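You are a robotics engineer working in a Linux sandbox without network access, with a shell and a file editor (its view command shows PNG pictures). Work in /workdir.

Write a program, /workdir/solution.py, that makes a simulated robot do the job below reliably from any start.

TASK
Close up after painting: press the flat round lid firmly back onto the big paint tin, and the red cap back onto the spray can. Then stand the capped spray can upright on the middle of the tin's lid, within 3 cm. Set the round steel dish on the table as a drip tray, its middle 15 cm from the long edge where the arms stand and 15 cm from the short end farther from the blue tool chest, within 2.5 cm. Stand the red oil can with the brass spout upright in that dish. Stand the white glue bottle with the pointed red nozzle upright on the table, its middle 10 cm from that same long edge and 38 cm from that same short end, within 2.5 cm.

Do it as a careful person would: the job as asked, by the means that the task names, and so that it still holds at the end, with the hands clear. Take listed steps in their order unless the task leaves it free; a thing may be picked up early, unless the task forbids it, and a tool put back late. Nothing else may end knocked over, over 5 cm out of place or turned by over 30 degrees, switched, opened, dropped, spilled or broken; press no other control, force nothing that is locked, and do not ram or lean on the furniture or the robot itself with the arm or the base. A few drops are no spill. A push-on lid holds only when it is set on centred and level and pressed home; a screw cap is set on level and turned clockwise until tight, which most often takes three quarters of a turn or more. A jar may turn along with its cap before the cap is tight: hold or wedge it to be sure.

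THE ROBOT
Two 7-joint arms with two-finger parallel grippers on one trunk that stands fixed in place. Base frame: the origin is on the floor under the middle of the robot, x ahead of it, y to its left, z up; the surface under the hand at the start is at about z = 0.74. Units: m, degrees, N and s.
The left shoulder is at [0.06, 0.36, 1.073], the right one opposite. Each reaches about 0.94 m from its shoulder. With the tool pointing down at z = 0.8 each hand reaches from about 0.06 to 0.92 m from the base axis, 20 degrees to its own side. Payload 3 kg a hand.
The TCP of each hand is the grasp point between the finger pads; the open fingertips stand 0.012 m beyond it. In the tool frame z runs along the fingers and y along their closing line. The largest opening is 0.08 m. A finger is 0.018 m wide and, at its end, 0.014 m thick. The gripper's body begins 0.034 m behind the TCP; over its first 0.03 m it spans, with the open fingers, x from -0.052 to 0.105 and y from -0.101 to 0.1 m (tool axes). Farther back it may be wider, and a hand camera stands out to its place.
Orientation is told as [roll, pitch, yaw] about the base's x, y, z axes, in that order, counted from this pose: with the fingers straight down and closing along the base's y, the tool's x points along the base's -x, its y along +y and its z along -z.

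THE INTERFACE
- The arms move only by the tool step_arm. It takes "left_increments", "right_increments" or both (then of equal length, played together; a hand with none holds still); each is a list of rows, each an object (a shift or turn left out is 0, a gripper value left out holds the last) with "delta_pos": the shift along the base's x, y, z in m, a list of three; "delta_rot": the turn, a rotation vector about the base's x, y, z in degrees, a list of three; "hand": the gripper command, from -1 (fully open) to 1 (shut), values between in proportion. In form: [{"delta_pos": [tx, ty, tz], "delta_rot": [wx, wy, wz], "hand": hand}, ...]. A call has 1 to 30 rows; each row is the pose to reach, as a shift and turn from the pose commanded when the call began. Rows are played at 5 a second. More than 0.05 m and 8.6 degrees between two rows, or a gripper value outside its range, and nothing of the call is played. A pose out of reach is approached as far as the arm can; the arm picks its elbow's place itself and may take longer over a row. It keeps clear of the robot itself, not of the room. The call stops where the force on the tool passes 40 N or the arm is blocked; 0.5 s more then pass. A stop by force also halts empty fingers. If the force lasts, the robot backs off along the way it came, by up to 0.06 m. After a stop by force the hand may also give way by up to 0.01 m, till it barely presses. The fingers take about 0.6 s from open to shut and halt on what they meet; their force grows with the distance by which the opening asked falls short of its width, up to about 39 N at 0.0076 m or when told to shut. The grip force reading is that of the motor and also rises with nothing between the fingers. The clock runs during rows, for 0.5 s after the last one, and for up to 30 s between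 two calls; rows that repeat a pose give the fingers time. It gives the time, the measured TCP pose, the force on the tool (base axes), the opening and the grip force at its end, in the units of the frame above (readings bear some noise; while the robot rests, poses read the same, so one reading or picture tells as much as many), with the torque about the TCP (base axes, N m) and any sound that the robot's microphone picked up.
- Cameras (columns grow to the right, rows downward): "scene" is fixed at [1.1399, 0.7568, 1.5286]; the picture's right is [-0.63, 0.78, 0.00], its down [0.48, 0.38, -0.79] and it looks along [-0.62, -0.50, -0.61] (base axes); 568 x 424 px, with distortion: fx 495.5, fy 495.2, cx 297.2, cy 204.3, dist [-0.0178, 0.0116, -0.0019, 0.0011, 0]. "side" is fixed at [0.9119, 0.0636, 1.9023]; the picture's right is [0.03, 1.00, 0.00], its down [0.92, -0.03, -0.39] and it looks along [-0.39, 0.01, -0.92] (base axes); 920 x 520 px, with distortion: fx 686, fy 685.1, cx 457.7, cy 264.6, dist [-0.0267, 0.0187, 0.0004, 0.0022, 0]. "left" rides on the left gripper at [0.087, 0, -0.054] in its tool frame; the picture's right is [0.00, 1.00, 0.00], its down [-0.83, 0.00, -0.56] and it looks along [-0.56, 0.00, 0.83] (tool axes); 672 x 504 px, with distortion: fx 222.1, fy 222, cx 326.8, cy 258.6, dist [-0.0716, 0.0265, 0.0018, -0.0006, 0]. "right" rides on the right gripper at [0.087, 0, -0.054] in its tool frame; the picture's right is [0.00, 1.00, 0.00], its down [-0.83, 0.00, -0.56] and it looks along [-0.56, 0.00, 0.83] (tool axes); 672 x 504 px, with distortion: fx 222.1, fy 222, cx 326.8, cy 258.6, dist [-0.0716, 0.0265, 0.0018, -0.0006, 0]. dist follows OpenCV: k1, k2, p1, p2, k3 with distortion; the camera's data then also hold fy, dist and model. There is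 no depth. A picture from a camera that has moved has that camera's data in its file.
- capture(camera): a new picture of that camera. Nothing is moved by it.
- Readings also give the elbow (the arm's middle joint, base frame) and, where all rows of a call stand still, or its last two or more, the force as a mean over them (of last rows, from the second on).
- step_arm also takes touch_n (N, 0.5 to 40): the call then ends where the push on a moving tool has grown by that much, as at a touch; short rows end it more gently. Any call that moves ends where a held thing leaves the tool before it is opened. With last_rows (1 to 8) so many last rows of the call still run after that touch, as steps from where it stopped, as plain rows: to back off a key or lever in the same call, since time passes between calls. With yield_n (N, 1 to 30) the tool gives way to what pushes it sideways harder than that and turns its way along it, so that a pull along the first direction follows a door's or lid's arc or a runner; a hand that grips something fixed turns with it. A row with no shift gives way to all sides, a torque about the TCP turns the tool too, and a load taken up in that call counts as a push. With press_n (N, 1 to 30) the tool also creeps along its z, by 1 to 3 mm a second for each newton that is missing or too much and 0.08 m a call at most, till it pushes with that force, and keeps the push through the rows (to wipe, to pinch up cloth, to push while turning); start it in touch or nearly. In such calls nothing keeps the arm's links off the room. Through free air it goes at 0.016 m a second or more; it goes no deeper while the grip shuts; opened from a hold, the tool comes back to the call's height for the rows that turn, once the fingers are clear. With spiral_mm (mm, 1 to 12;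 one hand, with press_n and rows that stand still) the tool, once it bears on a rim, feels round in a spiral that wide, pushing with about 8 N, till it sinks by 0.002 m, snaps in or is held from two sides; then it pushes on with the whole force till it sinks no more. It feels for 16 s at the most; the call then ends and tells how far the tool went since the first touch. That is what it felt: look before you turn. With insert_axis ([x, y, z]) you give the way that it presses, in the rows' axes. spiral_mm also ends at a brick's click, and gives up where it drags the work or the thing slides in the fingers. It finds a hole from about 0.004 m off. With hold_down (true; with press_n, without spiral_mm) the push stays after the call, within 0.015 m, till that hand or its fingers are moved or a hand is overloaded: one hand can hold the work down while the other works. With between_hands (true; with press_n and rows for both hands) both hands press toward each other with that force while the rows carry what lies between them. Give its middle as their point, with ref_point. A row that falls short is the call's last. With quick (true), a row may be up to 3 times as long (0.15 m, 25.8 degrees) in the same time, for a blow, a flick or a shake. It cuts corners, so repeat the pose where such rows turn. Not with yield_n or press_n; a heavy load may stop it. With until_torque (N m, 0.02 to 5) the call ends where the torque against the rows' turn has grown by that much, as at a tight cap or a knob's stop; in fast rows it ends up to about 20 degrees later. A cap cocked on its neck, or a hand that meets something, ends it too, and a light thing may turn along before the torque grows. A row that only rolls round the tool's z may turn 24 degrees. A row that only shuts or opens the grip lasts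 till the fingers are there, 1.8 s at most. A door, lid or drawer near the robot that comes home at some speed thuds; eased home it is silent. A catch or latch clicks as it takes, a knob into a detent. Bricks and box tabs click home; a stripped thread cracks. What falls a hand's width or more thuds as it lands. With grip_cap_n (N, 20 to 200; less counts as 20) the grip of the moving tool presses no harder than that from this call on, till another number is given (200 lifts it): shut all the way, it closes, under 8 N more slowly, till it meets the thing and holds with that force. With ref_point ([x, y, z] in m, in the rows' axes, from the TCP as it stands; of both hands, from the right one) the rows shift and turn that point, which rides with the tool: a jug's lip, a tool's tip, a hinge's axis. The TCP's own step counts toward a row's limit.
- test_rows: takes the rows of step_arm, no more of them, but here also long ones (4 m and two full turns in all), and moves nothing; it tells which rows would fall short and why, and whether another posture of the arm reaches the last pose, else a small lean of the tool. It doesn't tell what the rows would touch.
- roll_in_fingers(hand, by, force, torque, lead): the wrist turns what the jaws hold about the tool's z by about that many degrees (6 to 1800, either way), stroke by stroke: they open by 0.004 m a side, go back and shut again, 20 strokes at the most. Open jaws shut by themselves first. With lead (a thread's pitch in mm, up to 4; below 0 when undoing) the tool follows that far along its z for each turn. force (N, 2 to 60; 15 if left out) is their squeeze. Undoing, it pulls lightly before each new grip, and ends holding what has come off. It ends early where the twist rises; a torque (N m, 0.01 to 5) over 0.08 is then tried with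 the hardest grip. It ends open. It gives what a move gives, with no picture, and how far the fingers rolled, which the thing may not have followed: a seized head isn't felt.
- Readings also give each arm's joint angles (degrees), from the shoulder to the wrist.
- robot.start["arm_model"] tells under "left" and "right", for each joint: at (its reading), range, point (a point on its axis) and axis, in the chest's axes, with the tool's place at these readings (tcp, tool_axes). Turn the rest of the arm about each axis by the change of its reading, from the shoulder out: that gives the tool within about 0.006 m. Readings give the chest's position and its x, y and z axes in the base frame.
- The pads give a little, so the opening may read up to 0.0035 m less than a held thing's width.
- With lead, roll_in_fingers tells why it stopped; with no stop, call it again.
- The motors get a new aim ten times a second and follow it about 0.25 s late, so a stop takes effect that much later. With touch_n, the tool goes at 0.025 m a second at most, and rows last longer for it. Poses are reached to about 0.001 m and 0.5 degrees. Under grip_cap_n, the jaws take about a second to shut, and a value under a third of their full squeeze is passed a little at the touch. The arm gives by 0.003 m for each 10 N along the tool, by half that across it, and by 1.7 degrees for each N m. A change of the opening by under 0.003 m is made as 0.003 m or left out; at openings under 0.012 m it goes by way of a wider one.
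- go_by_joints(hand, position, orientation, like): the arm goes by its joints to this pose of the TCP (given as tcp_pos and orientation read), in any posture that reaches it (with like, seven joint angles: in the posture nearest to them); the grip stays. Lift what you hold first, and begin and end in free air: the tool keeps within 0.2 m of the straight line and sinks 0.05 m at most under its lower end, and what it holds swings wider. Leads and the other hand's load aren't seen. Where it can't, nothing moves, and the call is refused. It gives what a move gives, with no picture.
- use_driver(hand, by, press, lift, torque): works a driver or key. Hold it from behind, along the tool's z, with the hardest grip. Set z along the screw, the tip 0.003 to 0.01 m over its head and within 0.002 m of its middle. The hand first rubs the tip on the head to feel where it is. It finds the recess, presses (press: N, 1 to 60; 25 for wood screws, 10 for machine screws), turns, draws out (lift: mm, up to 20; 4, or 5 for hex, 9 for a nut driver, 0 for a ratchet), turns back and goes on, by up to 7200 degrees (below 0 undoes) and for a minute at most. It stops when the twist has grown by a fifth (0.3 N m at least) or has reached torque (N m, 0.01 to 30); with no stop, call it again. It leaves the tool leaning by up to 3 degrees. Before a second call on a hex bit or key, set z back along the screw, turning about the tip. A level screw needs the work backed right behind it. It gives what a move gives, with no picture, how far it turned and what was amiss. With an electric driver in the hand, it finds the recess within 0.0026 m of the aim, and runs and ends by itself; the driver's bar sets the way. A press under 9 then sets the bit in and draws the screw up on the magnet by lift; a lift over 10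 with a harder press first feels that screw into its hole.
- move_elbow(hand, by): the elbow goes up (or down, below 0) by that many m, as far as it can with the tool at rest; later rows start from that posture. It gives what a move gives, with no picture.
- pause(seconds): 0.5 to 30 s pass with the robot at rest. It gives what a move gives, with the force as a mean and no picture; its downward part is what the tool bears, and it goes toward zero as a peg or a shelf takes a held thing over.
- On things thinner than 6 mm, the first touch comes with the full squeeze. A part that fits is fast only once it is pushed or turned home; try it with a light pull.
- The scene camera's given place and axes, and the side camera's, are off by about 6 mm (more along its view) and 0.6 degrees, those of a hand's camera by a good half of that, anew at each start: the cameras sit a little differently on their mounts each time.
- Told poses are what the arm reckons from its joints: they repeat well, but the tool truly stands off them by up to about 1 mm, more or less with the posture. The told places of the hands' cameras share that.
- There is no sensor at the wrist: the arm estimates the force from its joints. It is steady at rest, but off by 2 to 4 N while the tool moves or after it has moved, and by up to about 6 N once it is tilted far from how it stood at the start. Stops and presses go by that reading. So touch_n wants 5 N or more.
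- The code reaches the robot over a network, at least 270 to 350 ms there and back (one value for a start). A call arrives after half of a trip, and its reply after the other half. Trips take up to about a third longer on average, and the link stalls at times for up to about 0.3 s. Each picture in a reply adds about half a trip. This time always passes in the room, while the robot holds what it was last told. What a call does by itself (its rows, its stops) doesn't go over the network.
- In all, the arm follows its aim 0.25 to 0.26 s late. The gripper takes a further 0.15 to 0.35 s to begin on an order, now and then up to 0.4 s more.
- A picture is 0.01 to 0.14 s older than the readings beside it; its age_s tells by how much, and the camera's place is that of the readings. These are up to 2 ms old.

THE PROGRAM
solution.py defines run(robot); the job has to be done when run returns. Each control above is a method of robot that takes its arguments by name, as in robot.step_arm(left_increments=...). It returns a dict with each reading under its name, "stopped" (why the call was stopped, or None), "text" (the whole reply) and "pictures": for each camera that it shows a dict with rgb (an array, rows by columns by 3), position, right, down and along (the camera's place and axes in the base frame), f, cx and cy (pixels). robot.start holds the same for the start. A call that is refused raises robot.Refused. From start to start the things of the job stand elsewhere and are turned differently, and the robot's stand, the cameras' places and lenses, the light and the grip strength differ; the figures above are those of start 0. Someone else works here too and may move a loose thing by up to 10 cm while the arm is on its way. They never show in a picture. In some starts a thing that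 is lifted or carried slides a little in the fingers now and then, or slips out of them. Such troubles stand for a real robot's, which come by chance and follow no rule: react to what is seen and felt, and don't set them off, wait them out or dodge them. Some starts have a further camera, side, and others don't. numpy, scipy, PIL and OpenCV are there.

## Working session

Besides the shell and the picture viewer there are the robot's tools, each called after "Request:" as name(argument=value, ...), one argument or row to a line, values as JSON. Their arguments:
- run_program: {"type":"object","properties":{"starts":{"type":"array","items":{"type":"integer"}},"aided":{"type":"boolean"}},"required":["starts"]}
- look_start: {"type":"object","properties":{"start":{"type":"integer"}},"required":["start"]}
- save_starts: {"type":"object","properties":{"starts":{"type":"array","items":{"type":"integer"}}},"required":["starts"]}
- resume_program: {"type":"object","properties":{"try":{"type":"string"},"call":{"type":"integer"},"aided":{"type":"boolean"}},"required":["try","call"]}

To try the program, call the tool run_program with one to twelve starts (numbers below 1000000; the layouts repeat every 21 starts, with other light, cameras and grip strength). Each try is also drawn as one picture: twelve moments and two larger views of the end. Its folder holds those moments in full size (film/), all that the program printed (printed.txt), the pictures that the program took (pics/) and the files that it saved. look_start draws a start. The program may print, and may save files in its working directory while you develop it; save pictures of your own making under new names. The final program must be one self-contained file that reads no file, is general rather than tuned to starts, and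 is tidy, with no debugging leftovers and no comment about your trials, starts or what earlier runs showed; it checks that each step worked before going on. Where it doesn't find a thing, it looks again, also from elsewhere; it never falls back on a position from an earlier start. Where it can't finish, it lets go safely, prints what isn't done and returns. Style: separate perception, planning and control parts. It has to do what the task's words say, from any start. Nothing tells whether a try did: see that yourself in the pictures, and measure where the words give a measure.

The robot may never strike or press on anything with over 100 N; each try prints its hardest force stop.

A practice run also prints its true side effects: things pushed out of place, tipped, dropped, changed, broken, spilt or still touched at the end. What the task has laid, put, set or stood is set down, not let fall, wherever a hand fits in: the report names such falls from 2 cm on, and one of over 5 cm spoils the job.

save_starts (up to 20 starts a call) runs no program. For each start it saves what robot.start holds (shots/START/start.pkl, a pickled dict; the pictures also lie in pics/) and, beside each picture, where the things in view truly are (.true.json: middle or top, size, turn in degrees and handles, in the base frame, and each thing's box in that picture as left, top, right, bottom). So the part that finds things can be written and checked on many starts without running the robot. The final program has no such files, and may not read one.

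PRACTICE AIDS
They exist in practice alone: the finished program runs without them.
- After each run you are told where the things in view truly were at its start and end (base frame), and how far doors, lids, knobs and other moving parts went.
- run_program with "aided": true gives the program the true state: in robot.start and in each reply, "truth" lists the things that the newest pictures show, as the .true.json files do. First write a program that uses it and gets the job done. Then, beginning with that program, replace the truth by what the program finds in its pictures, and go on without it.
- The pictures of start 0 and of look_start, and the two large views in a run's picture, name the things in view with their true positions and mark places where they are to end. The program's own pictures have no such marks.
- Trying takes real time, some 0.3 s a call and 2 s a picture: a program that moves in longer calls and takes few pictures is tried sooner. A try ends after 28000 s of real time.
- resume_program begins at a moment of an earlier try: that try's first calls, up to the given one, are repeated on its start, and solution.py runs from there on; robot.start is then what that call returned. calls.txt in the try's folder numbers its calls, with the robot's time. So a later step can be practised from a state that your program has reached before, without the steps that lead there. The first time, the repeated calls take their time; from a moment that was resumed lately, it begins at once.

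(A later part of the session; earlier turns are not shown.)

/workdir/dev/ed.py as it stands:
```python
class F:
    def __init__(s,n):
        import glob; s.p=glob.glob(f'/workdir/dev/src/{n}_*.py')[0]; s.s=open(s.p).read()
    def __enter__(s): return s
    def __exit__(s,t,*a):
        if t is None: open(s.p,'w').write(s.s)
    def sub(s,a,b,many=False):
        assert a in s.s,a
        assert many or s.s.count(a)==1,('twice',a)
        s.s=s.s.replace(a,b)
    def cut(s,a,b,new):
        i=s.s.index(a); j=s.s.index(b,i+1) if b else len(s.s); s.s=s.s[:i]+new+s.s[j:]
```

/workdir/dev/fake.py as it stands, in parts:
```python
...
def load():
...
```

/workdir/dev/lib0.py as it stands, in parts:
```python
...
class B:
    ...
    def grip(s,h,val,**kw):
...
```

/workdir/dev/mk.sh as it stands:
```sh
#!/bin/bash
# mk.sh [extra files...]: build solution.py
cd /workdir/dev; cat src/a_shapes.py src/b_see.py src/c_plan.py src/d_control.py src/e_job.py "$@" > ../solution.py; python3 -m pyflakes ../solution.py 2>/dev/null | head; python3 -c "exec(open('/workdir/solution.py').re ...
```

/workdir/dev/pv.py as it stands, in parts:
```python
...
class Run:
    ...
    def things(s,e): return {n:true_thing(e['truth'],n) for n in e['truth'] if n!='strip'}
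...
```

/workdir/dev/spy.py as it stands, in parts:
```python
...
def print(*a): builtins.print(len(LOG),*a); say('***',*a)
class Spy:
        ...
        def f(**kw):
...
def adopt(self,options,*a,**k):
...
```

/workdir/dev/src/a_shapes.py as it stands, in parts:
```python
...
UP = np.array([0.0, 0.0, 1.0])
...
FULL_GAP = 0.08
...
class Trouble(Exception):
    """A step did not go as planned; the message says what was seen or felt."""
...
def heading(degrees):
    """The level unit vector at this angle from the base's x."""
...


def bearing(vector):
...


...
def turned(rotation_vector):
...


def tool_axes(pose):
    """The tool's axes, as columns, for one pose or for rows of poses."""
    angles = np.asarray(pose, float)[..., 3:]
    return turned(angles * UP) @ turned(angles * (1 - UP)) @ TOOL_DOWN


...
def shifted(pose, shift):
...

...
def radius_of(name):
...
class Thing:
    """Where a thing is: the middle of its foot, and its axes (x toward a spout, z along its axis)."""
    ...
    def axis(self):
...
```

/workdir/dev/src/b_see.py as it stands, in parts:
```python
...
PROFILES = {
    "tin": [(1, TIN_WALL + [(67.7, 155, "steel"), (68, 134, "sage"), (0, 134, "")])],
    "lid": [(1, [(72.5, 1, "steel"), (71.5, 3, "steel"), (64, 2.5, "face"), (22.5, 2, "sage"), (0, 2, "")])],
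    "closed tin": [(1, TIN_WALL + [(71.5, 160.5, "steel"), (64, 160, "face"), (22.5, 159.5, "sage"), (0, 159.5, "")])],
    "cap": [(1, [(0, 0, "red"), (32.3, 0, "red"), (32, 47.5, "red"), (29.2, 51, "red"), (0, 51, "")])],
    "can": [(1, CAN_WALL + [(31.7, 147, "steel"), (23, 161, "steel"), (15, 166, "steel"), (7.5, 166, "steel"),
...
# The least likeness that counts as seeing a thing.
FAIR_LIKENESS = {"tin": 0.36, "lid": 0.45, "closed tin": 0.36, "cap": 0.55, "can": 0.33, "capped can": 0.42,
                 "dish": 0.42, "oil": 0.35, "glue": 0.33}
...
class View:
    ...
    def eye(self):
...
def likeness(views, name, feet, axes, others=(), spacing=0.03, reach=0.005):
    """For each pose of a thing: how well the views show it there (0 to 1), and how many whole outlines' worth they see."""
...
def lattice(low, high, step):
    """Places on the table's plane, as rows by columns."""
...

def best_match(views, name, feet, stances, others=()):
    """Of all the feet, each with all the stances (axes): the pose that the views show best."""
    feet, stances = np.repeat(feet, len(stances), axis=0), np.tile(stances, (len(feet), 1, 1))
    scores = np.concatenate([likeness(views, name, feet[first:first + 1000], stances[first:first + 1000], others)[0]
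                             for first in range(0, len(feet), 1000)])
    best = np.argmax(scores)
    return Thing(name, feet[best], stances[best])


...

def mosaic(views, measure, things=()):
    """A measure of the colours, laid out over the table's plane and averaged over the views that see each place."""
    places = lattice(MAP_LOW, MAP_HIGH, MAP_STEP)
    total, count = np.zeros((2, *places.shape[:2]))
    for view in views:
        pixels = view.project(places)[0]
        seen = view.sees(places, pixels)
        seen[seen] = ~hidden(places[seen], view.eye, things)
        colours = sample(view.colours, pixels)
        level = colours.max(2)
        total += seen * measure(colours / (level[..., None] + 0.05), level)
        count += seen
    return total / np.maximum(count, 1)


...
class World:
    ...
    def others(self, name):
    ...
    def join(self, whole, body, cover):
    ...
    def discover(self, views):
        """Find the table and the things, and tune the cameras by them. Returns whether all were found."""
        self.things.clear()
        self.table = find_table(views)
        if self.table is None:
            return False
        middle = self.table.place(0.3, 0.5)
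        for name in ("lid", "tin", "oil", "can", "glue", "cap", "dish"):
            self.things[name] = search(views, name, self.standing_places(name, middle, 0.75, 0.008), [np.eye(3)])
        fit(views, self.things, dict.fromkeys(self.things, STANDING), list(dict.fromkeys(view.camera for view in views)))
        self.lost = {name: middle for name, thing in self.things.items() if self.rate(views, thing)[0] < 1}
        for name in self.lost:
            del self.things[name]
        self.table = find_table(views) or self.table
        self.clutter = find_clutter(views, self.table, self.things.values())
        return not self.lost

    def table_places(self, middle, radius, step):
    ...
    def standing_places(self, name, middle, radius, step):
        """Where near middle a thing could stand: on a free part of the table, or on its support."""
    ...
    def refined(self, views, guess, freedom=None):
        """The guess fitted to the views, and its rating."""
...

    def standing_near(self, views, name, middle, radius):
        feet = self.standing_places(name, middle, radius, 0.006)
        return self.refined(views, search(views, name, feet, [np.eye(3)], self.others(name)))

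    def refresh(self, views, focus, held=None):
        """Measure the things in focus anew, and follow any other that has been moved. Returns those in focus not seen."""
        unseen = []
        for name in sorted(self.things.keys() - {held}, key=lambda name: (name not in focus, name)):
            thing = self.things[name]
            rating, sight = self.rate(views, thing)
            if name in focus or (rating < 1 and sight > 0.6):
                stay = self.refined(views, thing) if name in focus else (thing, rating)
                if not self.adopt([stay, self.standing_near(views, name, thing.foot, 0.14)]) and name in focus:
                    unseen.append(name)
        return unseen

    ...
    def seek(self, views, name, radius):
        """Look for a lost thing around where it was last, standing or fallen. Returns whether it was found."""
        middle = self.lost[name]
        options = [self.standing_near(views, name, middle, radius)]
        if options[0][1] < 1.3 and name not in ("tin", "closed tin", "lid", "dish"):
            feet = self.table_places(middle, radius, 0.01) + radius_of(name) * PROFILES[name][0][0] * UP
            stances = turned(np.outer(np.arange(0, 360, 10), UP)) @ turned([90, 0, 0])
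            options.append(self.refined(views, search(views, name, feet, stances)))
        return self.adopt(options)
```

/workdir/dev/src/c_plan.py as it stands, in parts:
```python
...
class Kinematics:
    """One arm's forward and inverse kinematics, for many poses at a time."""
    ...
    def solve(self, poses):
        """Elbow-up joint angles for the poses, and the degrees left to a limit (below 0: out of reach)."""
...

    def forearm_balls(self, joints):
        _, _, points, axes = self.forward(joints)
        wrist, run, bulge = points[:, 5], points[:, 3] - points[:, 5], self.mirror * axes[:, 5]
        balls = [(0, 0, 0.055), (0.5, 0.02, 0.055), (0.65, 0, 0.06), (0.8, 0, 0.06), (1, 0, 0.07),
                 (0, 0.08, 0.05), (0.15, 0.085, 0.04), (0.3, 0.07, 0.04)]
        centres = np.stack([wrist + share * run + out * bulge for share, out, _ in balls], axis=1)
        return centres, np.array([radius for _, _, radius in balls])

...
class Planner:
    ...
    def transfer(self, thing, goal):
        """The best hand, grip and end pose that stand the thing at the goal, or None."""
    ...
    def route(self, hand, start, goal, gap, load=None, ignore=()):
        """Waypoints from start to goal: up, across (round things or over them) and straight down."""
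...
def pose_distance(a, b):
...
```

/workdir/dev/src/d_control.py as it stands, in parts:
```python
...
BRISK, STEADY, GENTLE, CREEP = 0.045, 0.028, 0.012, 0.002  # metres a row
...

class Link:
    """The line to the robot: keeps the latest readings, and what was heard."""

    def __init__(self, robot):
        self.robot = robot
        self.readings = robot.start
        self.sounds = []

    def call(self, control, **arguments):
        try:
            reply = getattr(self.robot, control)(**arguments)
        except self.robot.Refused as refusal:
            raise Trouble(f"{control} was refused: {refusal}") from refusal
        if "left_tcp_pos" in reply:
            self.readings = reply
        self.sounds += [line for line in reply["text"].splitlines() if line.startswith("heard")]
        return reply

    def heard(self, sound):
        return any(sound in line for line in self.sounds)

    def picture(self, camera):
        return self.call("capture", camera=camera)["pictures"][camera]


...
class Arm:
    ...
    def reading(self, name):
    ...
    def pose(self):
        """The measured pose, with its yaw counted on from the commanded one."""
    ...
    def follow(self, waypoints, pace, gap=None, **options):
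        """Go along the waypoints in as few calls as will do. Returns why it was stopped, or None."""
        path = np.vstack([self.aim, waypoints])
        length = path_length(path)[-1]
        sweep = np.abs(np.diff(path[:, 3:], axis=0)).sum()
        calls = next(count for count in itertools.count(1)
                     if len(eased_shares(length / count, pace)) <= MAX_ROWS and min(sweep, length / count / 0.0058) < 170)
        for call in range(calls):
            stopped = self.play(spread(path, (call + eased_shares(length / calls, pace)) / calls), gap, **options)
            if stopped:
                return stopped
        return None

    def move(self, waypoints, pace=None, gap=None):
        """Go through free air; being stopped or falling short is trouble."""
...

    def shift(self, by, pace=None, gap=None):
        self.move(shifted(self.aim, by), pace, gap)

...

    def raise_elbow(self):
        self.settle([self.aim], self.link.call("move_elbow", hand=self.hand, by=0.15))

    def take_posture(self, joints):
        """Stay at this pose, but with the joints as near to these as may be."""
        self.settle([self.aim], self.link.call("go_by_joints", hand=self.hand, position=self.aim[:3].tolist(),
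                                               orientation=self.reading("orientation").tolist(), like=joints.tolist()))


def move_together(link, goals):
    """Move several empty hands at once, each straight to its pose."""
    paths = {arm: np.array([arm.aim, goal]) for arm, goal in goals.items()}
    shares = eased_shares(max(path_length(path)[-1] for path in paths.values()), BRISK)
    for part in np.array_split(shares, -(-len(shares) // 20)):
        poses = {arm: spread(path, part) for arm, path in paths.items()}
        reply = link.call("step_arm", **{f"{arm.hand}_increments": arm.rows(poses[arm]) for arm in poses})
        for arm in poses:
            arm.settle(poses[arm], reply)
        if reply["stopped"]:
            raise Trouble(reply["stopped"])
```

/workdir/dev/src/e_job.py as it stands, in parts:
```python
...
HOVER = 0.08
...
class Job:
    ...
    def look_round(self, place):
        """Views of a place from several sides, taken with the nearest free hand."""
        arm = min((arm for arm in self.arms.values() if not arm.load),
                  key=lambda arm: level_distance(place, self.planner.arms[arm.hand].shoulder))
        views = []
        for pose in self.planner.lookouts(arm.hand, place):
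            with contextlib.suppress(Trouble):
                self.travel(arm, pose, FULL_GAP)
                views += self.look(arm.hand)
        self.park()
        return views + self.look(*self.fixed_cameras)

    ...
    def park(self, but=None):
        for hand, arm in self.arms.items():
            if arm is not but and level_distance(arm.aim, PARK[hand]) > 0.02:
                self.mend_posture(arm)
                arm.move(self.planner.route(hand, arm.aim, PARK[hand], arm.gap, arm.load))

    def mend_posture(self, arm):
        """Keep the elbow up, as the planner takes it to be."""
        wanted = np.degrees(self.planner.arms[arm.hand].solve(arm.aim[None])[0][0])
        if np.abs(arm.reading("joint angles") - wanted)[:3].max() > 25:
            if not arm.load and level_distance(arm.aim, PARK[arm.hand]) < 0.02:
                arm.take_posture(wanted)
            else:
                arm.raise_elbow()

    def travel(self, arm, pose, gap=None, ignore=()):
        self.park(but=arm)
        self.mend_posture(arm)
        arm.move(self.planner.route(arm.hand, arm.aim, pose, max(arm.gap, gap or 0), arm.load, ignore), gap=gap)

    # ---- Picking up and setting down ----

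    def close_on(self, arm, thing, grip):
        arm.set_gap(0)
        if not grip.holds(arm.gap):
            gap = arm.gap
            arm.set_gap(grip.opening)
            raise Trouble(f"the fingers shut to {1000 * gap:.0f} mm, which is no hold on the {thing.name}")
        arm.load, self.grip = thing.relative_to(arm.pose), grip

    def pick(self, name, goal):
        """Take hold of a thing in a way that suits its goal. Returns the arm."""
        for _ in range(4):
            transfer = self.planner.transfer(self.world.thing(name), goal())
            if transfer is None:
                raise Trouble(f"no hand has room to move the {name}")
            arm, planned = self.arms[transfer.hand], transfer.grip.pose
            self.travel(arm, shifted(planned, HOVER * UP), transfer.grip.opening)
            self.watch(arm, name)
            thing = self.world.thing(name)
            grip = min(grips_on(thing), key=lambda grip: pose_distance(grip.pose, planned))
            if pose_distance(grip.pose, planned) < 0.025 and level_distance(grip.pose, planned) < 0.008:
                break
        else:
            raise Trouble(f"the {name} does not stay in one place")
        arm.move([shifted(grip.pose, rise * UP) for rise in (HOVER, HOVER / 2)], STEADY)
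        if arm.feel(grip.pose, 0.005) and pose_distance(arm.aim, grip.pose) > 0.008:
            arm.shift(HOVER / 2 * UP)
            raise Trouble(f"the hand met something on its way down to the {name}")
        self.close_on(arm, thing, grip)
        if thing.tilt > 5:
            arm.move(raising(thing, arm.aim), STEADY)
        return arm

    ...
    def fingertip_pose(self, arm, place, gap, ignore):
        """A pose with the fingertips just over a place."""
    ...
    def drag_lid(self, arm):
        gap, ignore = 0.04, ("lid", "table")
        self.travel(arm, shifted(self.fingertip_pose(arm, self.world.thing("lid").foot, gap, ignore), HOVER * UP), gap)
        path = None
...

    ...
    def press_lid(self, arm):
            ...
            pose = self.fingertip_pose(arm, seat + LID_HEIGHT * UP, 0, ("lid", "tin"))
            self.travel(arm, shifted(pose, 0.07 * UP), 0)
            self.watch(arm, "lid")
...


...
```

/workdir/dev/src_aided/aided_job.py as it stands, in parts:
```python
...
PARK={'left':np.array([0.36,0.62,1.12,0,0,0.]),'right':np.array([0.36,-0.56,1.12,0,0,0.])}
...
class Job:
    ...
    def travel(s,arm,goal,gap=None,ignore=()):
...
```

```bash
cd /workdir/dev && cat > post2.py <<'EOF'
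import sys,pickle,glob,numpy as np
src=''.join(open(f).read() for f in sorted(glob.glob('/workdir/dev/src/*.py'))); exec(src)
np.set_printoptions(precision=2,suppress=True,linewidth=200)
d=glob.glob(f'/workdir/runs/{sys.argv[1]}')[0]; h=sys.argv[2]
P=pickle.load(open(d+'/log.pkl','rb')); L=P['log']; K=Kinematics(P['start'],h); last=None
for e,nx in zip(L,L[1:]):
    if e['name']=='capture' or h+'_joint angles' not in e['rep']: continue
    J=np.array(e['rep'][h+'_joint angles'])
    if last is not None and np.abs(J-last).max()<18: continue
    last=J; N=np.degrees(K.solve(nx['aim'][h][None])[0][0])
    print(e['n'],e['tag'][-26:],np.round(nx['aim'][h],2),J.round().astype(int),'nom',N[:3].round().astype(int),'elb z %.2f'%e['rep'][h+'_elbow'][2])
EOF
python3 post2.py 012_start16 left
```

```text
1 survey [ 0.46  0.25  1.09  0.   20.    0.  ] [  5 -12   8 126   6  85  11] nom [ 14 -12  -1] elb z 1.40
4 survey [ 0.68  0.24  1.09  0.   -5.   40.  ] [  6  12   7 101  -6  64  55] nom [13 12 -1] elb z 1.36
7 survey [  0.66   0.46   1.09   0.    10.   -25.  ] [-11  15   3  94  -6  79 -31] nom [-7 15 -1] elb z 1.36
10 survey [  0.52   0.48   1.06   0.     0.   -75.  ] [-14 -12  -1 134   0  58 -90] nom [-15 -12   0] elb z 1.40
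13 survey [  0.47   0.63   1.1    0.     0.   -35.32] [-24 -11  -8 126  -2  65 -67] nom [-33 -11   0] elb z 1.40
14 survey [0.43 0.76 1.14 0.   0.   0.  ] [-32  -3 -15 112  -1  71 -47] nom [-47  -3   0] elb z 1.39
17 close_tin/drag_lid/travel [  0.39   0.29   0.84   0.     0.   -15.  ] [ -7  -5  20 168   5  17  -6] nom [12 -4  0] elb z 1.39
21 close_tin/drag_lid/travel [0.39 0.32 0.76 0.   0.   0.  ] [  0  16   2 164 -21   1  22] nom [ 7 16  0] elb z 1.35
23 close_tin/drag_lid [ 0.33  0.63  0.76 -0.4  -0.    0.2 ] [-60  22   9 154 -29   6 -23] nom [-46  21   1] elb z 1.34
25 close_tin/drag_lid [ 0.31  0.75  0.85 -0.1   0.1  -0.4 ] [-82  12  23 145 -12  24 -48] nom [-57  11   0] elb z 1.37
30 close_tin/drag_lid/travel [ 0.33  0.67  0.76  0.    0.   45.  ] [-58  21   6 151 -16   8   8] nom [-49  21   0] elb z 1.34
33 close_tin/drag_lid [ 0.32  0.66  0.85  0.1  -0.2  45.  ] [-64   3  15 157  -3  20  -2] nom [-49   3   0] elb z 1.38
37 close_tin/pinch_lid/travel [  0.21   0.73   0.74 -90.     0.    56.  ] [-105   56   11  113   46   91  -76] nom [-137   69   39] elb z 1.18
44 close_tin/carry_lid/travel [  0.57   0.38   0.93 -90.     0.    20.  ] [-69  35  45 131  71  72 -62] nom [-87  52  64] elb z 1.30
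52 close_tin/press_lid/travel [0.6  0.29 0.99 0.   0.   0.  ] [-37   7  45 125  -6  51  12] nom [7 4 0] elb z 1.38
70 can/bring/pick/travel/park [0.43 0.76 1.14 0.   0.   0.  ] [-58  -3  11 111   0  72 -48] nom [-47  -3   0] elb z 1.39
91 bring/pick/travel [  0.36  -0.03   1.     0.     0.   -45.  ] [-30 -23  80 134  29  54 -14] nom [52 -4  0] elb z 1.37
96 bring/pick [  0.36  -0.03   0.92   0.     0.   -45.  ] [-50 -22 104 137  33  43 -16] nom [52  5  0] elb z 1.36
99 bring/travel [  0.6    0.29   1.11  -0.1    0.2  -45.  ] [-77  38 100 113 -38  78 -10] nom [ 7 -2  0] elb z 1.33
110 k/travel/park/mend_posture [  0.6    0.29   1.15  -0.4   -0.7  -44.9 ] [-109    8  120  111   -6   73  -33] nom [ 7 -4  0] elb z 1.39
111 bring/pick/travel/park [0.43 0.76 1.14 0.   0.   0.  ] [-137   27  102  111  -27   77  -28] nom [-47  -3   0] elb z 1.36
132 g/pick/travel/mend_posture [0.43 0.76 1.14 0.   0.   0.  ] [-46  -3  -1 112   0  71 -47] nom [-47  -3   0] elb z 1.39
133 bring/pick/travel [  0.38  -0.16   0.98   0.   -15.    -6.81] [-53 -35 109 118  29  44  35] nom [65 13 -5] elb z 1.32
140 bring/travel/mend_posture [  0.38  -0.16   0.9    0.   -15.    -7.21] [-94 -23 154 121  -5  30  59] nom [68 21 -9] elb z 1.33
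141 bring/travel [  0.45  -0.31   0.97   0.2  -14.9   -7.24] [-92 -50 140  72  20  58  46] nom [66 43 -6] elb z 1.23
153 bring/pick/travel/park [0.43 0.76 1.14 0.   0.   0.  ] [-126   55  107  108  -52   93  -12] nom [-47  -3   0] elb z 1.27
```

```bash
cd /workdir/dev && cat > /tmp/p1.py <<'EOF'
import sys; sys.path.insert(0,'/workdir/dev')
from ed import F
with F('d') as f:
    f.cut('    def raise_elbow(self):','    def take_posture','')
    f.sub('''class Link:
''','''class Hindered(Trouble):
    """A hand was stopped in what should be free air, or fell short."""


class Link:
''')
    f.cut('''        if stopped:
            raise Trouble(stopped)
''','    def shift(','''        if not stopped and pose_distance(self.aim, goal) > 0.003:
            stopped = self.follow(goal, GENTLE)
        if stopped or pose_distance(self.aim, goal) > 0.015:
            raise Hindered(stopped or f"the {self.hand} hand fell short of {np.round(goal, 2)}")

''')
    f.sub('raise Trouble(reply["stopped"])','raise Hindered(reply["stopped"])')
with F('c') as f:
    f.sub('''    def forearm_balls(self, joints):
''','''    def posture(self, pose):
        return np.degrees(self.solve(pose[None])[0][0])

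    def ready_pose(self, pose):
        """A pose high in free air, with the arm pointing toward this pose."""
        way = bearing(pose[:3] - self.shoulder)
        return np.r_[self.shoulder + 0.56 * heading(way) + 0.12 * UP, 0, 0, np.clip(pose[5], way - 90, way + 90)]

    def forearm_balls(self, joints):
''')
with F('b') as f:
    f.sub('"closed tin": 0.36,','"closed tin": 0.28,')
    f.cut('def best_match(','def mosaic(','''def best_matches(views, name, feet, stances, others=()):
    """Of all the feet, each with all the stances (axes): the poses, well apart, that the views show best."""
    feet, stances = np.repeat(feet, len(stances), axis=0), np.tile(stances, (len(feet), 1, 1))
    scores = np.concatenate([likeness(views, name, feet[first:first + 1000], stances[first:first + 1000], others)[0]
                             for first in range(0, len(feet), 1000)])
    while np.isfinite(scores.max()):
        best = np.argmax(scores)
        yield Thing(name, feet[best], stances[best])
        scores[np.linalg.norm(feet - feet[best], axis=1) < 0.02] = -np.inf


def search(views, name, feet, stances, others=()):
    """As best_matches; a thing that is not round is then also tried turned about its own axis."""
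    nudges = lattice([-0.004] * 2, [0.004] * 2, 0.004).reshape(-1, 3) * (1 - UP)
    for thing in best_matches(views, name, feet, stances, others) if len(feet) else ():
        if name in ("oil", "glue"):
            thing = next(best_matches(views, name, thing.foot + nudges, thing.axes @ all_round(4), others))
        yield thing


''')
    f.sub('''self.things[name] = search(views, name, self.standing_places(name, middle, 0.75, 0.008), [np.eye(3)])''',
          '''self.things[name] = next(search(views, name, self.standing_places(name, middle, 0.75, 0.008), [np.eye(3)]))''')
    f.cut('    def standing_near(','    def refresh(','''    def candidates(self, views, name, feet, stances):
        """The few likeliest of these poses, each refined and rated."""
        guesses = search(views, name, feet, stances, self.others(name))
        return [self.refined(views, guess) for guess in itertools.islice(guesses, 3)]

    def standing_near(self, views, name, middle, radius):
        return self.candidates(views, name, self.standing_places(name, middle, radius, 0.006), [np.eye(3)])

''')
    f.sub('[stay, self.standing_near(views, name, thing.foot, 0.14)]','[stay, *self.standing_near(views, name, thing.foot, 0.14)]')
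    f.cut('        options = [self.standing_near(views, name, middle, radius)]','        return self.adopt(options)','''        options = self.standing_near(views, name, middle, radius)
        if max(rating for _, rating in options) < 1.3 and name not in ("tin", "closed tin", "lid", "dish"):
            feet = self.table_places(middle, radius, 0.01) + radius_of(name) * PROFILES[name][0][0] * UP
            options += self.candidates(views, name, feet, all_round(10) @ turned([90, 0, 0]))
''')
with F('a') as f:
    f.sub('''def tool_axes(pose):
''','''def all_round(step):
    """Turns about z, step degrees apart, all the way round."""
    return turned(np.outer(np.arange(0, 360, step), UP))


def tool_axes(pose):
''')
with F('e') as f:
    f.sub('''                self.mend_posture(arm)
                arm.move(self.planner.route(hand, arm.aim, PARK''','''                arm.move(self.planner.route(hand, arm.aim, PARK''')
    f.cut('    def mend_posture(','    # ---- Picking up','''    def travel(self, arm, pose, gap=None, ignore=()):
        self.park(but=arm)
        arm.move(self.planner.route(arm.hand, arm.aim, pose, max(arm.gap, gap or 0), arm.load, ignore), gap=gap)

    def reach_for(self, arm, pose, gap):
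        """Take an empty hand to a new place of work, in the posture that the planner reckons with."""
        kinematics = self.planner.arms[arm.hand]
        if np.abs(arm.reading("joint angles") - kinematics.posture(pose))[:3].max() > 35:
            self.travel(arm, kinematics.ready_pose(pose), gap)
            with contextlib.suppress(Trouble):
                arm.take_posture(kinematics.posture(arm.aim))
        self.travel(arm, pose, gap)

''')
    f.sub('self.travel(arm, shifted(planned, HOVER * UP), transfer.grip.opening)','self.reach_for(arm, shifted(planned, HOVER * UP), transfer.grip.opening)')
    f.sub('self.travel(arm, pose, FULL_GAP)','self.reach_for(arm, pose, FULL_GAP)')
    f.sub('self.travel(arm, shifted(self.fingertip_pose(','self.reach_for(arm, shifted(self.fingertip_pose(')
    f.sub('self.travel(arm, shifted(pose, 0.07 * UP), 0)','self.reach_for(arm, shifted(pose, 0.07 * UP), 0)')
EOF
python3 /tmp/p1.py && ./mk.sh spy.py
cat > ev.py <<'EOF'
"""ev.py RUNGLOB: outcome of runs logged with truth"""
import sys,pickle,glob,numpy as np
for run in sys.argv[1:]:
  for d in sorted(glob.glob(f'/workdir/runs/{run}')):
    try: P=pickle.load(open(d+'/log.pkl','rb'))
    except Exception: continue
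    L=P['log']; s=[]; t0=None
    for a,e in zip(L,L[1:]):
        if e['load'] and not a['load']: h=list(e['load'])[0]; t0=a['rep']['clock']; p0=np.array(a['rep'][h+'_tcp_pos'])
        if 'held thing left' in (e['rep'].get('stopped') or '') and e['load']:
            h=list(e['load'])[0]; p=np.array(e['rep'][h+'_tcp_pos'])
            s.append(f"slip {e['load'][h][0]}@{e['n']} t{e['rep']['clock']-t0:.0f} d{np.linalg.norm((p-p0)[:2]):.2f} h{p[2]-p0[2]:.2f}")
    print(d.split('/')[-1],len(L),[e['rep']['clock'] for e in L if 'clock' in e['rep']][-1],*s)
EOF
python3 ev.py '012*'
```

```text
1772 ../solution.py
012_start16 175 350.7
012_start17 187 333.6
012_start18 166 328.9
012_start19 257 494.7 slip dish@164 t3 d0.07 h0.03 slip oil@198 t4 d0.07 h0.08 slip glue@231 t2 d0.13 h0.04
012_start20 169 322.2
012_start21 172 330.1
```

Request:
run_program(
  starts=[40,41,42,43,44,45,46,47,48,49,50,51],
)

```text
start 40: the program ran to its end; ended at 355 s after 184 calls; force stops 0; side effects: none; picture: runs/016_start40/film.png
truly, at the start (base frame, m): paint tin middle [0.897, 0.345, 0.818], turned 30.0 degrees; spray can middle [0.555, -0.077, 0.829], turned -58.0 degrees; lid middle [0.59, 0.34, 0.742], turned -90.0 degrees; steel parts dish middle [0.623, -0.331, 0.761], turned 1.0 degrees; table front strip top [0.61, 0.17, 0.74], turned -90.0 degrees; oil can middle [0.717, 0.005, 0.833], turned 99.0 degrees; parts dish top [0.623, -0.331, 0.754], turned 1.0 degrees; glue bottle middle [0.826, 0.145, 0.827], turned -81.0 degrees; lid middle [0.6, 0.18, 0.766], turned -90.0 degrees
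truly, at the end (base frame, m): paint tin middle [0.897, 0.345, 0.818], turned 30.0 degrees; spray can middle [0.899, 0.345, 0.99], turned -28.0 degrees; lid middle [0.897, 0.345, 0.899], turned -112.0 degrees; steel parts dish middle [0.633, -0.257, 0.761], turned -2.0 degrees; table front strip top [0.61, 0.17, 0.74], turned -90.0 degrees; oil can middle [0.604, -0.262, 0.847], turned 10.0 degrees; parts dish top [0.633, -0.257, 0.754], turned -2.0 degrees; glue bottle middle [0.583, -0.029, 0.827], turned -81.0 degrees
truly, parts that move: wall switch toggle turns from -26 (shut) to 26 (open) degrees: -26 at the start, -26 to -26 on the way, -26 at the end; multimeter dial turns from -60 (shut) to 60 (open) degrees: -60 at the start, -60 to -60 on the way, -60 at the end
81 Trouble: the cap left the left hand

start 41: the program ran to its end; ended at 395 s after 211 calls; force stops 0; side effects: none; picture: runs/016_start41/film.png
truly, at the start (base frame, m): paint tin middle [0.728, 0.386, 0.818], turned -13.0 degrees; spray can middle [0.653, 0.181, 0.829], turned 18.0 degrees; lid middle [0.54, 0.34, 0.742], turned -90.0 degrees; steel parts dish middle [0.552, -0.326, 0.761], turned -131.0 degrees; table front strip top [0.56, 0.17, 0.74], turned -90.0 degrees; oil can middle [0.62, -0.036, 0.833], turned 167.0 degrees; parts dish top [0.552, -0.326, 0.754], turned -131.0 degrees; glue bottle middle [0.894, 0.266, 0.827], turned -141.0 degrees; lid middle [0.55, 0.18, 0.766], turned -90.0 degrees; red test probe middle [0.791, -0.138, 0.773], turned 155.0 degrees; wall switch middle [0.787, -0.121, 0.756], turned -98.0 degrees; red test lead middle [0.82, -0.137, 0.765]
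truly, at the end (base frame, m): paint tin middle [0.728, 0.386, 0.818], turned -13.0 degrees; spray can middle [0.731, 0.386, 0.988], turned 18.0 degrees; lid middle [0.725, 0.389, 0.897], turned -115.0 degrees; steel parts dish middle [0.582, -0.258, 0.761], turned -129.0 degrees; table front strip top [0.56, 0.17, 0.74], turned -90.0 degrees; oil can middle [0.61, -0.265, 0.847], turned 167.0 degrees; parts dish top [0.582, -0.258, 0.754], turned -129.0 degrees; glue bottle middle [0.532, -0.027, 0.827], turned -171.0 degrees
truly, parts that move: wall switch toggle turns from -26 (shut) to 26 (open) degrees: -26 at the start, -26 to -26 on the way, -26 at the end; multimeter dial turns from -60 (shut) to 60 (open) degrees: -60 at the start, -60 to -60 on the way, -60 at the end; socket case lid turns from 0 (shut) to 165 (open) degrees: -0 at the start, -0 to -0 on the way, -0 at the end

start 42: the program ran to its end; ended at 453 s after 230 calls; force stops 0; side effects: none; picture: runs/016_start42/film.png
truly, at the start (base frame, m): paint tin middle [0.678, 0.395, 0.818], turned -28.0 degrees; spray can middle [0.437, -0.067, 0.829], turned 138.0 degrees; lid middle [0.49, 0.34, 0.742], turned -90.0 degrees; steel parts dish middle [0.587, -0.3, 0.761], turned -78.0 degrees; table front strip top [0.51, 0.17, 0.74], turned -90.0 degrees; oil can middle [0.584, -0.021, 0.833], turned -123.0 degrees; parts dish top [0.587, -0.3, 0.754], turned -78.0 degrees; glue bottle middle [0.699, 0.244, 0.827], turned -103.0 degrees; lid middle [0.5, 0.18, 0.766], turned -90.0 degrees; red test probe middle [0.741, -0.138, 0.773], turned 155.0 degrees; wall switch toggle middle [0.723, -0.114, 0.756], turned to -26.0 degrees (shut -26.0, open 26.0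); wall switch middle [0.737, -0.121, 0.756], turned -98.0 degrees; red test lead middle [0.77, -0.137, 0.765]; red lead plug middle [0.756, -0.172, 0.744], turned 146.0 degrees; black test lead middle [0.764, -0.133, 0.747]; spare lead with a bare end middle [0.806, -0.119, 0.767]
truly, at the end (base frame, m): paint tin middle [0.678, 0.395, 0.818], turned -28.0 degrees; spray can middle [0.68, 0.394, 0.99], turned 153.0 degrees; lid middle [0.678, 0.395, 0.899], turned -115.0 degrees; steel parts dish middle [0.532, -0.257, 0.761], turned -77.0 degrees; table front strip top [0.51, 0.17, 0.74], turned -90.0 degrees; oil can middle [0.557, -0.244, 0.847], turned -153.0 degrees; parts dish top [0.532, -0.257, 0.754], turned -77.0 degrees; glue bottle middle [0.481, -0.028, 0.827], turned -79.0 degrees; lid middle [0.68, 0.394, 1.074], turned -81.0 degrees
truly, parts that move: wall switch toggle turns from -26 (shut) to 26 (open) degrees: -26 at the start, -26 to -26 on the way, -26 at the end; multimeter dial turns from -60 (shut) to 60 (open) degrees: -60 at the start, -60 to -60 on the way, -60 at the end
102 Trouble: the capped can left the left hand
204 Trouble: the glue left the right hand

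start 43: the program ran to its end; ended at 336 s after 171 calls; force stops 0; side effects: none; picture: runs/016_start43/film.png
truly, at the start (base frame, m): paint tin middle [0.861, 0.369, 0.818], turned 1.0 degrees; spray can middle [0.489, 0.023, 0.829], turned 27.0 degrees; lid middle [0.54, 0.34, 0.742], turned -90.0 degrees; steel parts dish middle [0.641, -0.198, 0.761], turned 89.0 degrees; table front strip top [0.56, 0.17, 0.74], turned -90.0 degrees; oil can middle [0.713, 0.039, 0.833], turned 164.0 degrees; parts dish top [0.641, -0.198, 0.754], turned 89.0 degrees; glue bottle middle [0.853, 0.179, 0.827], turned -119.0 degrees; lid middle [0.55, 0.18, 0.766], turned -90.0 degrees; red test probe middle [0.791, -0.138, 0.773], turned 155.0 degrees; wall switch middle [0.787, -0.121, 0.756], turned -98.0 degrees; red test lead middle [0.82, -0.137, 0.765]; red lead plug middle [0.806, -0.172, 0.744], turned 146.0 degrees; black test lead middle [0.814, -0.133, 0.747]
truly, at the end (base frame, m): paint tin middle [0.861, 0.369, 0.818], turned 1.0 degrees; spray can middle [0.863, 0.37, 0.99], turned 57.0 degrees; lid middle [0.861, 0.369, 0.899], turned -114.0 degrees; steel parts dish middle [0.584, -0.255, 0.761], turned 92.0 degrees; table front strip top [0.56, 0.17, 0.74], turned -90.0 degrees; oil can middle [0.611, -0.263, 0.847], turned 164.0 degrees; parts dish top [0.584, -0.255, 0.754], turned 92.0 degrees; glue bottle middle [0.533, -0.025, 0.827], turned -149.0 degrees
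truly, parts that move: wall switch toggle turns from -26 (shut) to 26 (open) degrees: -26 at the start, -26 to -26 on the way, -26 at the end; multimeter dial turns from -60 (shut) to 60 (open) degrees: -60 at the start, -60 to -60 on the way, -60 at the end

start 44: the program ran to its end; ended at 340 s after 172 calls; force stops 0; side effects: none; picture: runs/016_start44/film.png
truly, at the start (base frame, m): paint tin middle [0.775, 0.408, 0.818], turned 99.0 degrees; spray can middle [0.591, 0.098, 0.829], turned -162.0 degrees; lid middle [0.54, 0.39, 0.742], turned -90.0 degrees; steel parts dish middle [0.61, -0.262, 0.761], turned 86.0 degrees; table front strip top [0.56, 0.22, 0.74], turned -90.0 degrees; oil can middle [0.513, -0.005, 0.833], turned -176.0 degrees; parts dish top [0.61, -0.262, 0.754], turned 86.0 degrees; glue bottle middle [0.788, 0.267, 0.827], turned 94.0 degrees
truly, at the end (base frame, m): paint tin middle [0.775, 0.408, 0.818], turned 99.0 degrees; spray can middle [0.775, 0.41, 0.988], turned -162.0 degrees; lid middle [0.773, 0.41, 0.897], turned -117.0 degrees; steel parts dish middle [0.583, -0.206, 0.761], turned 84.0 degrees; table front strip top [0.56, 0.22, 0.74], turned -90.0 degrees; oil can middle [0.61, -0.206, 0.847], turned -177.0 degrees; parts dish top [0.583, -0.206, 0.754], turned 84.0 degrees; glue bottle middle [0.533, 0.023, 0.827], turned -26.0 degrees
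truly, parts that move: wall switch toggle turns from -26 (shut) to 26 (open) degrees: -26 at the start, -26 to -26 on the way, -26 at the end; multimeter dial turns from -60 (shut) to 60 (open) degrees: -60 at the start, -60 to -60 on the way, -60 at the end

start 45: the program ran to its end; ended at 376 s after 184 calls; force stops 0; side effects: none; picture: runs/016_start45/film.png
truly, at the start (base frame, m): paint tin middle [0.755, 0.416, 0.818], turned -157.0 degrees; spray can middle [0.597, -0.052, 0.829], turned 42.0 degrees; lid middle [0.54, 0.39, 0.742], turned -90.0 degrees; steel parts dish middle [0.635, -0.275, 0.761], turned -165.0 degrees; table front strip top [0.56, 0.22, 0.74], turned -90.0 degrees; oil can middle [0.66, 0.07, 0.833], turned 0.0 degrees; parts dish top [0.635, -0.275, 0.754], turned -165.0 degrees; glue bottle middle [0.758, 0.193, 0.827], turned -35.0 degrees; lid middle [0.55, 0.23, 0.766], turned -90.0 degrees; red test probe middle [0.791, -0.088, 0.773], turned 155.0 degrees; wall switch middle [0.787, -0.071, 0.756], turned -98.0 degrees; red test lead middle [0.82, -0.087, 0.765]; red lead plug middle [0.806, -0.122, 0.744], turned 146.0 degrees; black test lead middle [0.814, -0.083, 0.747]; spare lead with a bare end middle [0.856, -0.069, 0.767]; black lead plug middle [0.87, -0.061, 0.744], turned 80.0 degrees
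truly, at the end (base frame, m): paint tin middle [0.755, 0.416, 0.818], turned -157.0 degrees; spray can middle [0.758, 0.415, 0.99], turned 73.0 degrees; lid middle [0.755, 0.416, 0.899], turned -115.0 degrees; steel parts dish middle [0.583, -0.207, 0.761], turned -166.0 degrees; table front strip top [0.56, 0.22, 0.74], turned -90.0 degrees; oil can middle [0.553, -0.214, 0.847], turned 16.0 degrees; parts dish top [0.583, -0.207, 0.754], turned -166.0 degrees; glue bottle middle [0.532, 0.021, 0.827], turned -80.0 degrees
truly, parts that move: wall switch toggle turns from -26 (shut) to 26 (open) degrees: -26 at the start, -26 to -26 on the way, -26 at the end; multimeter dial turns from -60 (shut) to 60 (open) degrees: -60 at the start, -60 to -60 on the way, -60 at the end

start 46: the program ran to its end; ended at 361 s after 186 calls; force stops 0; side effects: none; picture: runs/016_start46/film.png
truly, at the start (base frame, m): paint tin middle [0.801, 0.343, 0.818], turned -16.0 degrees; spray can middle [0.489, 0.106, 0.829], turned -125.0 degrees; lid middle [0.54, 0.39, 0.742], turned -90.0 degrees; steel parts dish middle [0.516, -0.108, 0.761], turned 22.0 degrees; table front strip top [0.56, 0.22, 0.74], turned -90.0 degrees; oil can middle [0.66, 0.07, 0.833], turned 0.0 degrees; parts dish top [0.516, -0.108, 0.754], turned 22.0 degrees; glue bottle middle [0.769, 0.167, 0.827], turned -134.0 degrees; lid middle [0.55, 0.23, 0.766], turned -90.0 degrees; red test probe middle [0.791, -0.088, 0.773], turned 155.0 degrees; wall switch middle [0.787, -0.071, 0.756], turned -98.0 degrees
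truly, at the end (base frame, m): paint tin middle [0.801, 0.343, 0.818], turned -16.0 degrees; spray can middle [0.804, 0.342, 0.99], turned -125.0 degrees; lid middle [0.801, 0.343, 0.899], turned -125.0 degrees; steel parts dish middle [0.583, -0.207, 0.761], turned 19.0 degrees; table front strip top [0.56, 0.22, 0.74], turned -90.0 degrees; oil can middle [0.554, -0.215, 0.847], turned 15.0 degrees; parts dish top [0.583, -0.207, 0.754], turned 19.0 degrees; glue bottle middle [0.531, 0.022, 0.827], turned -102.0 degrees
truly, parts that move: wall switch toggle turns from -26 (shut) to 26 (open) degrees: -26 at the start, -26 to -26 on the way, -26 at the end; multimeter dial turns from -60 (shut) to 60 (open) degrees: -60 at the start, -60 to -60 on the way, -60 at the end
80 Trouble: the cap left the left hand

start 47: the program ran to its end; ended at 361 s after 183 calls; force stops 0; side effects: none; picture: runs/016_start47/film.png
truly, at the start (base frame, m): paint tin middle [0.807, 0.334, 0.818], turned -74.0 degrees; spray can middle [0.43, -0.092, 0.829], turned 71.0 degrees; lid middle [0.49, 0.34, 0.742], turned -90.0 degrees; steel parts dish middle [0.605, -0.338, 0.761], turned -110.0 degrees; table front strip top [0.51, 0.17, 0.74], turned -90.0 degrees; oil can middle [0.595, -0.036, 0.833], turned -92.0 degrees; parts dish top [0.605, -0.338, 0.754], turned -110.0 degrees; glue bottle middle [0.689, 0.009, 0.827], turned 134.0 degrees; red test probe middle [0.741, -0.137, 0.773], turned 155.0 degrees; wall switch middle [0.737, -0.121, 0.756], turned -98.0 degrees; lid middle [0.5, 0.18, 0.766], turned -90.0 degrees; red test lead middle [0.77, -0.136, 0.765]; red lead plug middle [0.756, -0.172, 0.744], turned 146.0 degrees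; black test lead middle [0.764, -0.133, 0.747]; spare lead with a bare end middle [0.806, -0.119, 0.767]; black lead plug middle [0.82, -0.111, 0.744], turned 80.0 degrees
truly, at the end (base frame, m): paint tin middle [0.807, 0.334, 0.818], turned -74.0 degrees; spray can middle [0.809, 0.334, 0.99], turned 71.0 degrees; lid middle [0.807, 0.334, 0.899], turned -125.0 degrees; steel parts dish middle [0.532, -0.256, 0.761], turned -107.0 degrees; table front strip top [0.51, 0.17, 0.74], turned -90.0 degrees; oil can middle [0.557, -0.242, 0.847], turned -152.0 degrees; parts dish top [0.532, -0.256, 0.754], turned -107.0 degrees; glue bottle middle [0.482, -0.025, 0.827], turned 164.0 degrees
truly, parts that move: multimeter dial turns from -60 (shut) to 60 (open) degrees: -60 at the start, -60 to -60 on the way, -60 at the end; wall switch toggle turns from -26 (shut) to 26 (open) degrees: -26 at the start, -26 to -26 on the way, -26 at the end

start 48: the program ran to its end; ended at 334 s after 172 calls; force stops 1, the hardest at 40 N; side effects: none; picture: runs/016_start48/film.png
truly, at the start (base frame, m): paint tin middle [0.735, 0.397, 0.818], turned 69.0 degrees; spray can middle [0.459, 0.072, 0.829], turned -123.0 degrees; lid middle [0.49, 0.34, 0.742], turned -90.0 degrees; steel parts dish middle [0.568, -0.32, 0.761], turned -47.0 degrees; table front strip top [0.51, 0.17, 0.74], turned -90.0 degrees; oil can middle [0.483, -0.057, 0.833], turned 165.0 degrees; parts dish top [0.568, -0.32, 0.754], turned -47.0 degrees; glue bottle middle [0.893, 0.276, 0.827], turned 129.0 degrees; red test probe middle [0.741, -0.138, 0.773], turned 155.0 degrees; red test lead middle [0.77, -0.137, 0.765]; wall switch middle [0.737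, -0.121, 0.756], turned -98.0 degrees; red lead plug middle [0.756, -0.172, 0.744], turned 146.0 degrees; spare lead with a bare end middle [0.806, -0.119, 0.767]; black test lead middle [0.764, -0.133, 0.747]; black lead plug middle [0.82, -0.111, 0.744], turned 80.0 degrees; lid middle [0.5, 0.18, 0.766], turned -90.0 degrees
truly, at the end (base frame, m): paint tin middle [0.735, 0.397, 0.818], turned 69.0 degrees; spray can middle [0.736, 0.4, 0.988], turned -121.0 degrees; lid middle [0.733, 0.4, 0.897], turned -114.0 degrees; steel parts dish middle [0.533, -0.256, 0.761], turned -51.0 degrees; table front strip top [0.51, 0.17, 0.74], turned -90.0 degrees; oil can middle [0.56, -0.264, 0.847], turned 166.0 degrees; parts dish top [0.533, -0.256, 0.754], turned -51.0 degrees; glue bottle middle [0.484, -0.026, 0.827], turned 55.0 degrees
truly, parts that move: multimeter dial turns from -60 (shut) to 60 (open) degrees: -60 at the start, -60 to -60 on the way, -60 at the end; wall switch toggle turns from -26 (shut) to 26 (open) degrees: -26 at the start, -26 to -26 on the way, -26 at the end; socket case lid turns from 0 (shut) to 165 (open) degrees: -0 at the start, -0 to -0 on the way, -0 at the end

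start 49: the program ran to its end; ended at 370 s after 183 calls; force stops 1, the hardest at 40 N; side effects: none; picture: runs/016_start49/film.png
truly, at the start (base frame, m): paint tin middle [0.898, 0.3, 0.818], turned 152.0 degrees; spray can middle [0.63, -0.138, 0.829], turned -55.0 degrees; lid middle [0.59, 0.34, 0.742], turned -90.0 degrees; steel parts dish middle [0.572, -0.331, 0.761], turned 12.0 degrees; table front strip top [0.61, 0.17, 0.74], turned -90.0 degrees; oil can middle [0.71, 0.02, 0.833], turned 0.0 degrees; parts dish top [0.572, -0.331, 0.754], turned 12.0 degrees; glue bottle middle [0.772, 0.15, 0.827], turned -8.0 degrees; red test probe middle [0.841, -0.138, 0.773], turned 155.0 degrees; lid middle [0.6, 0.18, 0.766], turned -90.0 degrees; wall switch middle [0.837, -0.121, 0.756], turned -98.0 degrees; red test lead middle [0.87, -0.137, 0.765]; red lead plug middle [0.856, -0.172, 0.744], turned 146.0 degrees; black test lead middle [0.864, -0.133, 0.747]; spare lead with a bare end middle [0.906, -0.119, 0.767]
truly, at the end (base frame, m): paint tin middle [0.898, 0.3, 0.818], turned 152.0 degrees; spray can middle [0.899, 0.3, 0.99], turned -39.0 degrees; lid middle [0.898, 0.3, 0.899], turned -110.0 degrees; steel parts dish middle [0.632, -0.257, 0.761], turned 15.0 degrees; table front strip top [0.61, 0.17, 0.74], turned -90.0 degrees; oil can middle [0.601, -0.258, 0.847], turned 2.0 degrees; parts dish top [0.632, -0.257, 0.754], turned 15.0 degrees; glue bottle middle [0.581, -0.027, 0.827], turned -8.0 degrees
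truly, parts that move: wall switch toggle turns from -26 (shut) to 26 (open) degrees: -26 at the start, -26 to -26 on the way, -26 at the end; multimeter dial turns from -60 (shut) to 60 (open) degrees: -60 at the start, -60 to -60 on the way, -60 at the end

start 50: the program ran to its end; ended at 372 s after 199 calls; force stops 0; side effects: none; picture: runs/016_start50/film.png
truly, at the start (base frame, m): paint tin middle [0.811, 0.374, 0.818], turned -59.0 degrees; spray can middle [0.564, 0.124, 0.829], turned 169.0 degrees; lid middle [0.54, 0.39, 0.742], turned -90.0 degrees; steel parts dish middle [0.717, -0.289, 0.761], turned -175.0 degrees; table front strip top [0.56, 0.22, 0.74], turned -90.0 degrees; oil can middle [0.535, 0.005, 0.833], turned -164.0 degrees; parts dish top [0.717, -0.289, 0.754], turned -175.0 degrees; glue bottle middle [0.763, 0.17, 0.827], turned -21.0 degrees; lid middle [0.55, 0.23, 0.766], turned -90.0 degrees; red test probe middle [0.791, -0.088, 0.773], turned 155.0 degrees; wall switch middle [0.787, -0.071, 0.756], turned -98.0 degrees; red test lead middle [0.82, -0.087, 0.765]
truly, at the end (base frame, m): paint tin middle [0.811, 0.374, 0.818], turned -59.0 degrees; spray can middle [0.811, 0.373, 0.99], turned -180.0 degrees; lid middle [0.811, 0.374, 0.899], turned -126.0 degrees; steel parts dish middle [0.582, -0.206, 0.761], turned -179.0 degrees; table front strip top [0.56, 0.22, 0.74], turned -90.0 degrees; oil can middle [0.609, -0.2, 0.847], turned -168.0 degrees; parts dish top [0.582, -0.206, 0.754], turned -179.0 degrees; glue bottle middle [0.533, 0.024, 0.827], turned 9.0 degrees
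truly, parts that move: wall switch toggle turns from -26 (shut) to 26 (open) degrees: -26 at the start, -26 to -26 on the way, -26 at the end; multimeter dial turns from -60 (shut) to 60 (open) degrees: -60 at the start, -60 to -60 on the way, -60 at the end; chrome tape hook slides from 0 (shut) to 950 (open) mm: -0 at the start, -0 to -0 on the way, -0 at the end; large diagonal pliers handle turns from 0 (shut) to 32 (open) degrees: 0 at the start, 0 to 0 on the way, 0 at the end
99 Trouble: the capped can left the left hand
153 Trouble: the oil left the right hand

start 51: the program ran to its end; ended at 346 s after 170 calls; force stops 0; side effects: none; picture: runs/016_start51/film.png
truly, at the start (base frame, m): paint tin middle [0.871, 0.317, 0.818], turned -130.0 degrees; spray can middle [0.464, -0.045, 0.829], turned 106.0 degrees; lid middle [0.54, 0.34, 0.742], turned -90.0 degrees; steel parts dish middle [0.638, -0.332, 0.761], turned -53.0 degrees; table front strip top [0.56, 0.17, 0.74], turned -90.0 degrees; oil can middle [0.574, 0.08, 0.833], turned 8.0 degrees; parts dish top [0.638, -0.332, 0.754], turned -53.0 degrees; glue bottle middle [0.757, 0.143, 0.827], turned -146.0 degrees; lid middle [0.55, 0.18, 0.766], turned -90.0 degrees; red test probe middle [0.791, -0.138, 0.773], turned 155.0 degrees; wall switch middle [0.787, -0.121, 0.756], turned -98.0 degrees; red test lead middle [0.82, -0.137, 0.765]
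truly, at the end (base frame, m): paint tin middle [0.871, 0.317, 0.818], turned -130.0 degrees; spray can middle [0.872, 0.318, 0.988], turned 106.0 degrees; lid middle [0.87, 0.318, 0.897], turned -125.0 degrees; steel parts dish middle [0.583, -0.255, 0.761], turned -52.0 degrees; table front strip top [0.56, 0.17, 0.74], turned -90.0 degrees; oil can middle [0.554, -0.26, 0.847], turned 8.0 degrees; parts dish top [0.583, -0.255, 0.754], turned -52.0 degrees; glue bottle middle [0.533, -0.029, 0.827], turned -146.0 degrees
truly, parts that move: wall switch toggle turns from -26 (shut) to 26 (open) degrees: -26 at the start, -26 to -26 on the way, -26 at the end; multimeter dial turns from -60 (shut) to 60 (open) degrees: -60 at the start, -60 to -60 on the way, -60 at the end; chrome tape hook slides from 0 (shut) to 950 (open) mm: -0 at the start, -0 to -0 on the way, -0 at the end
```

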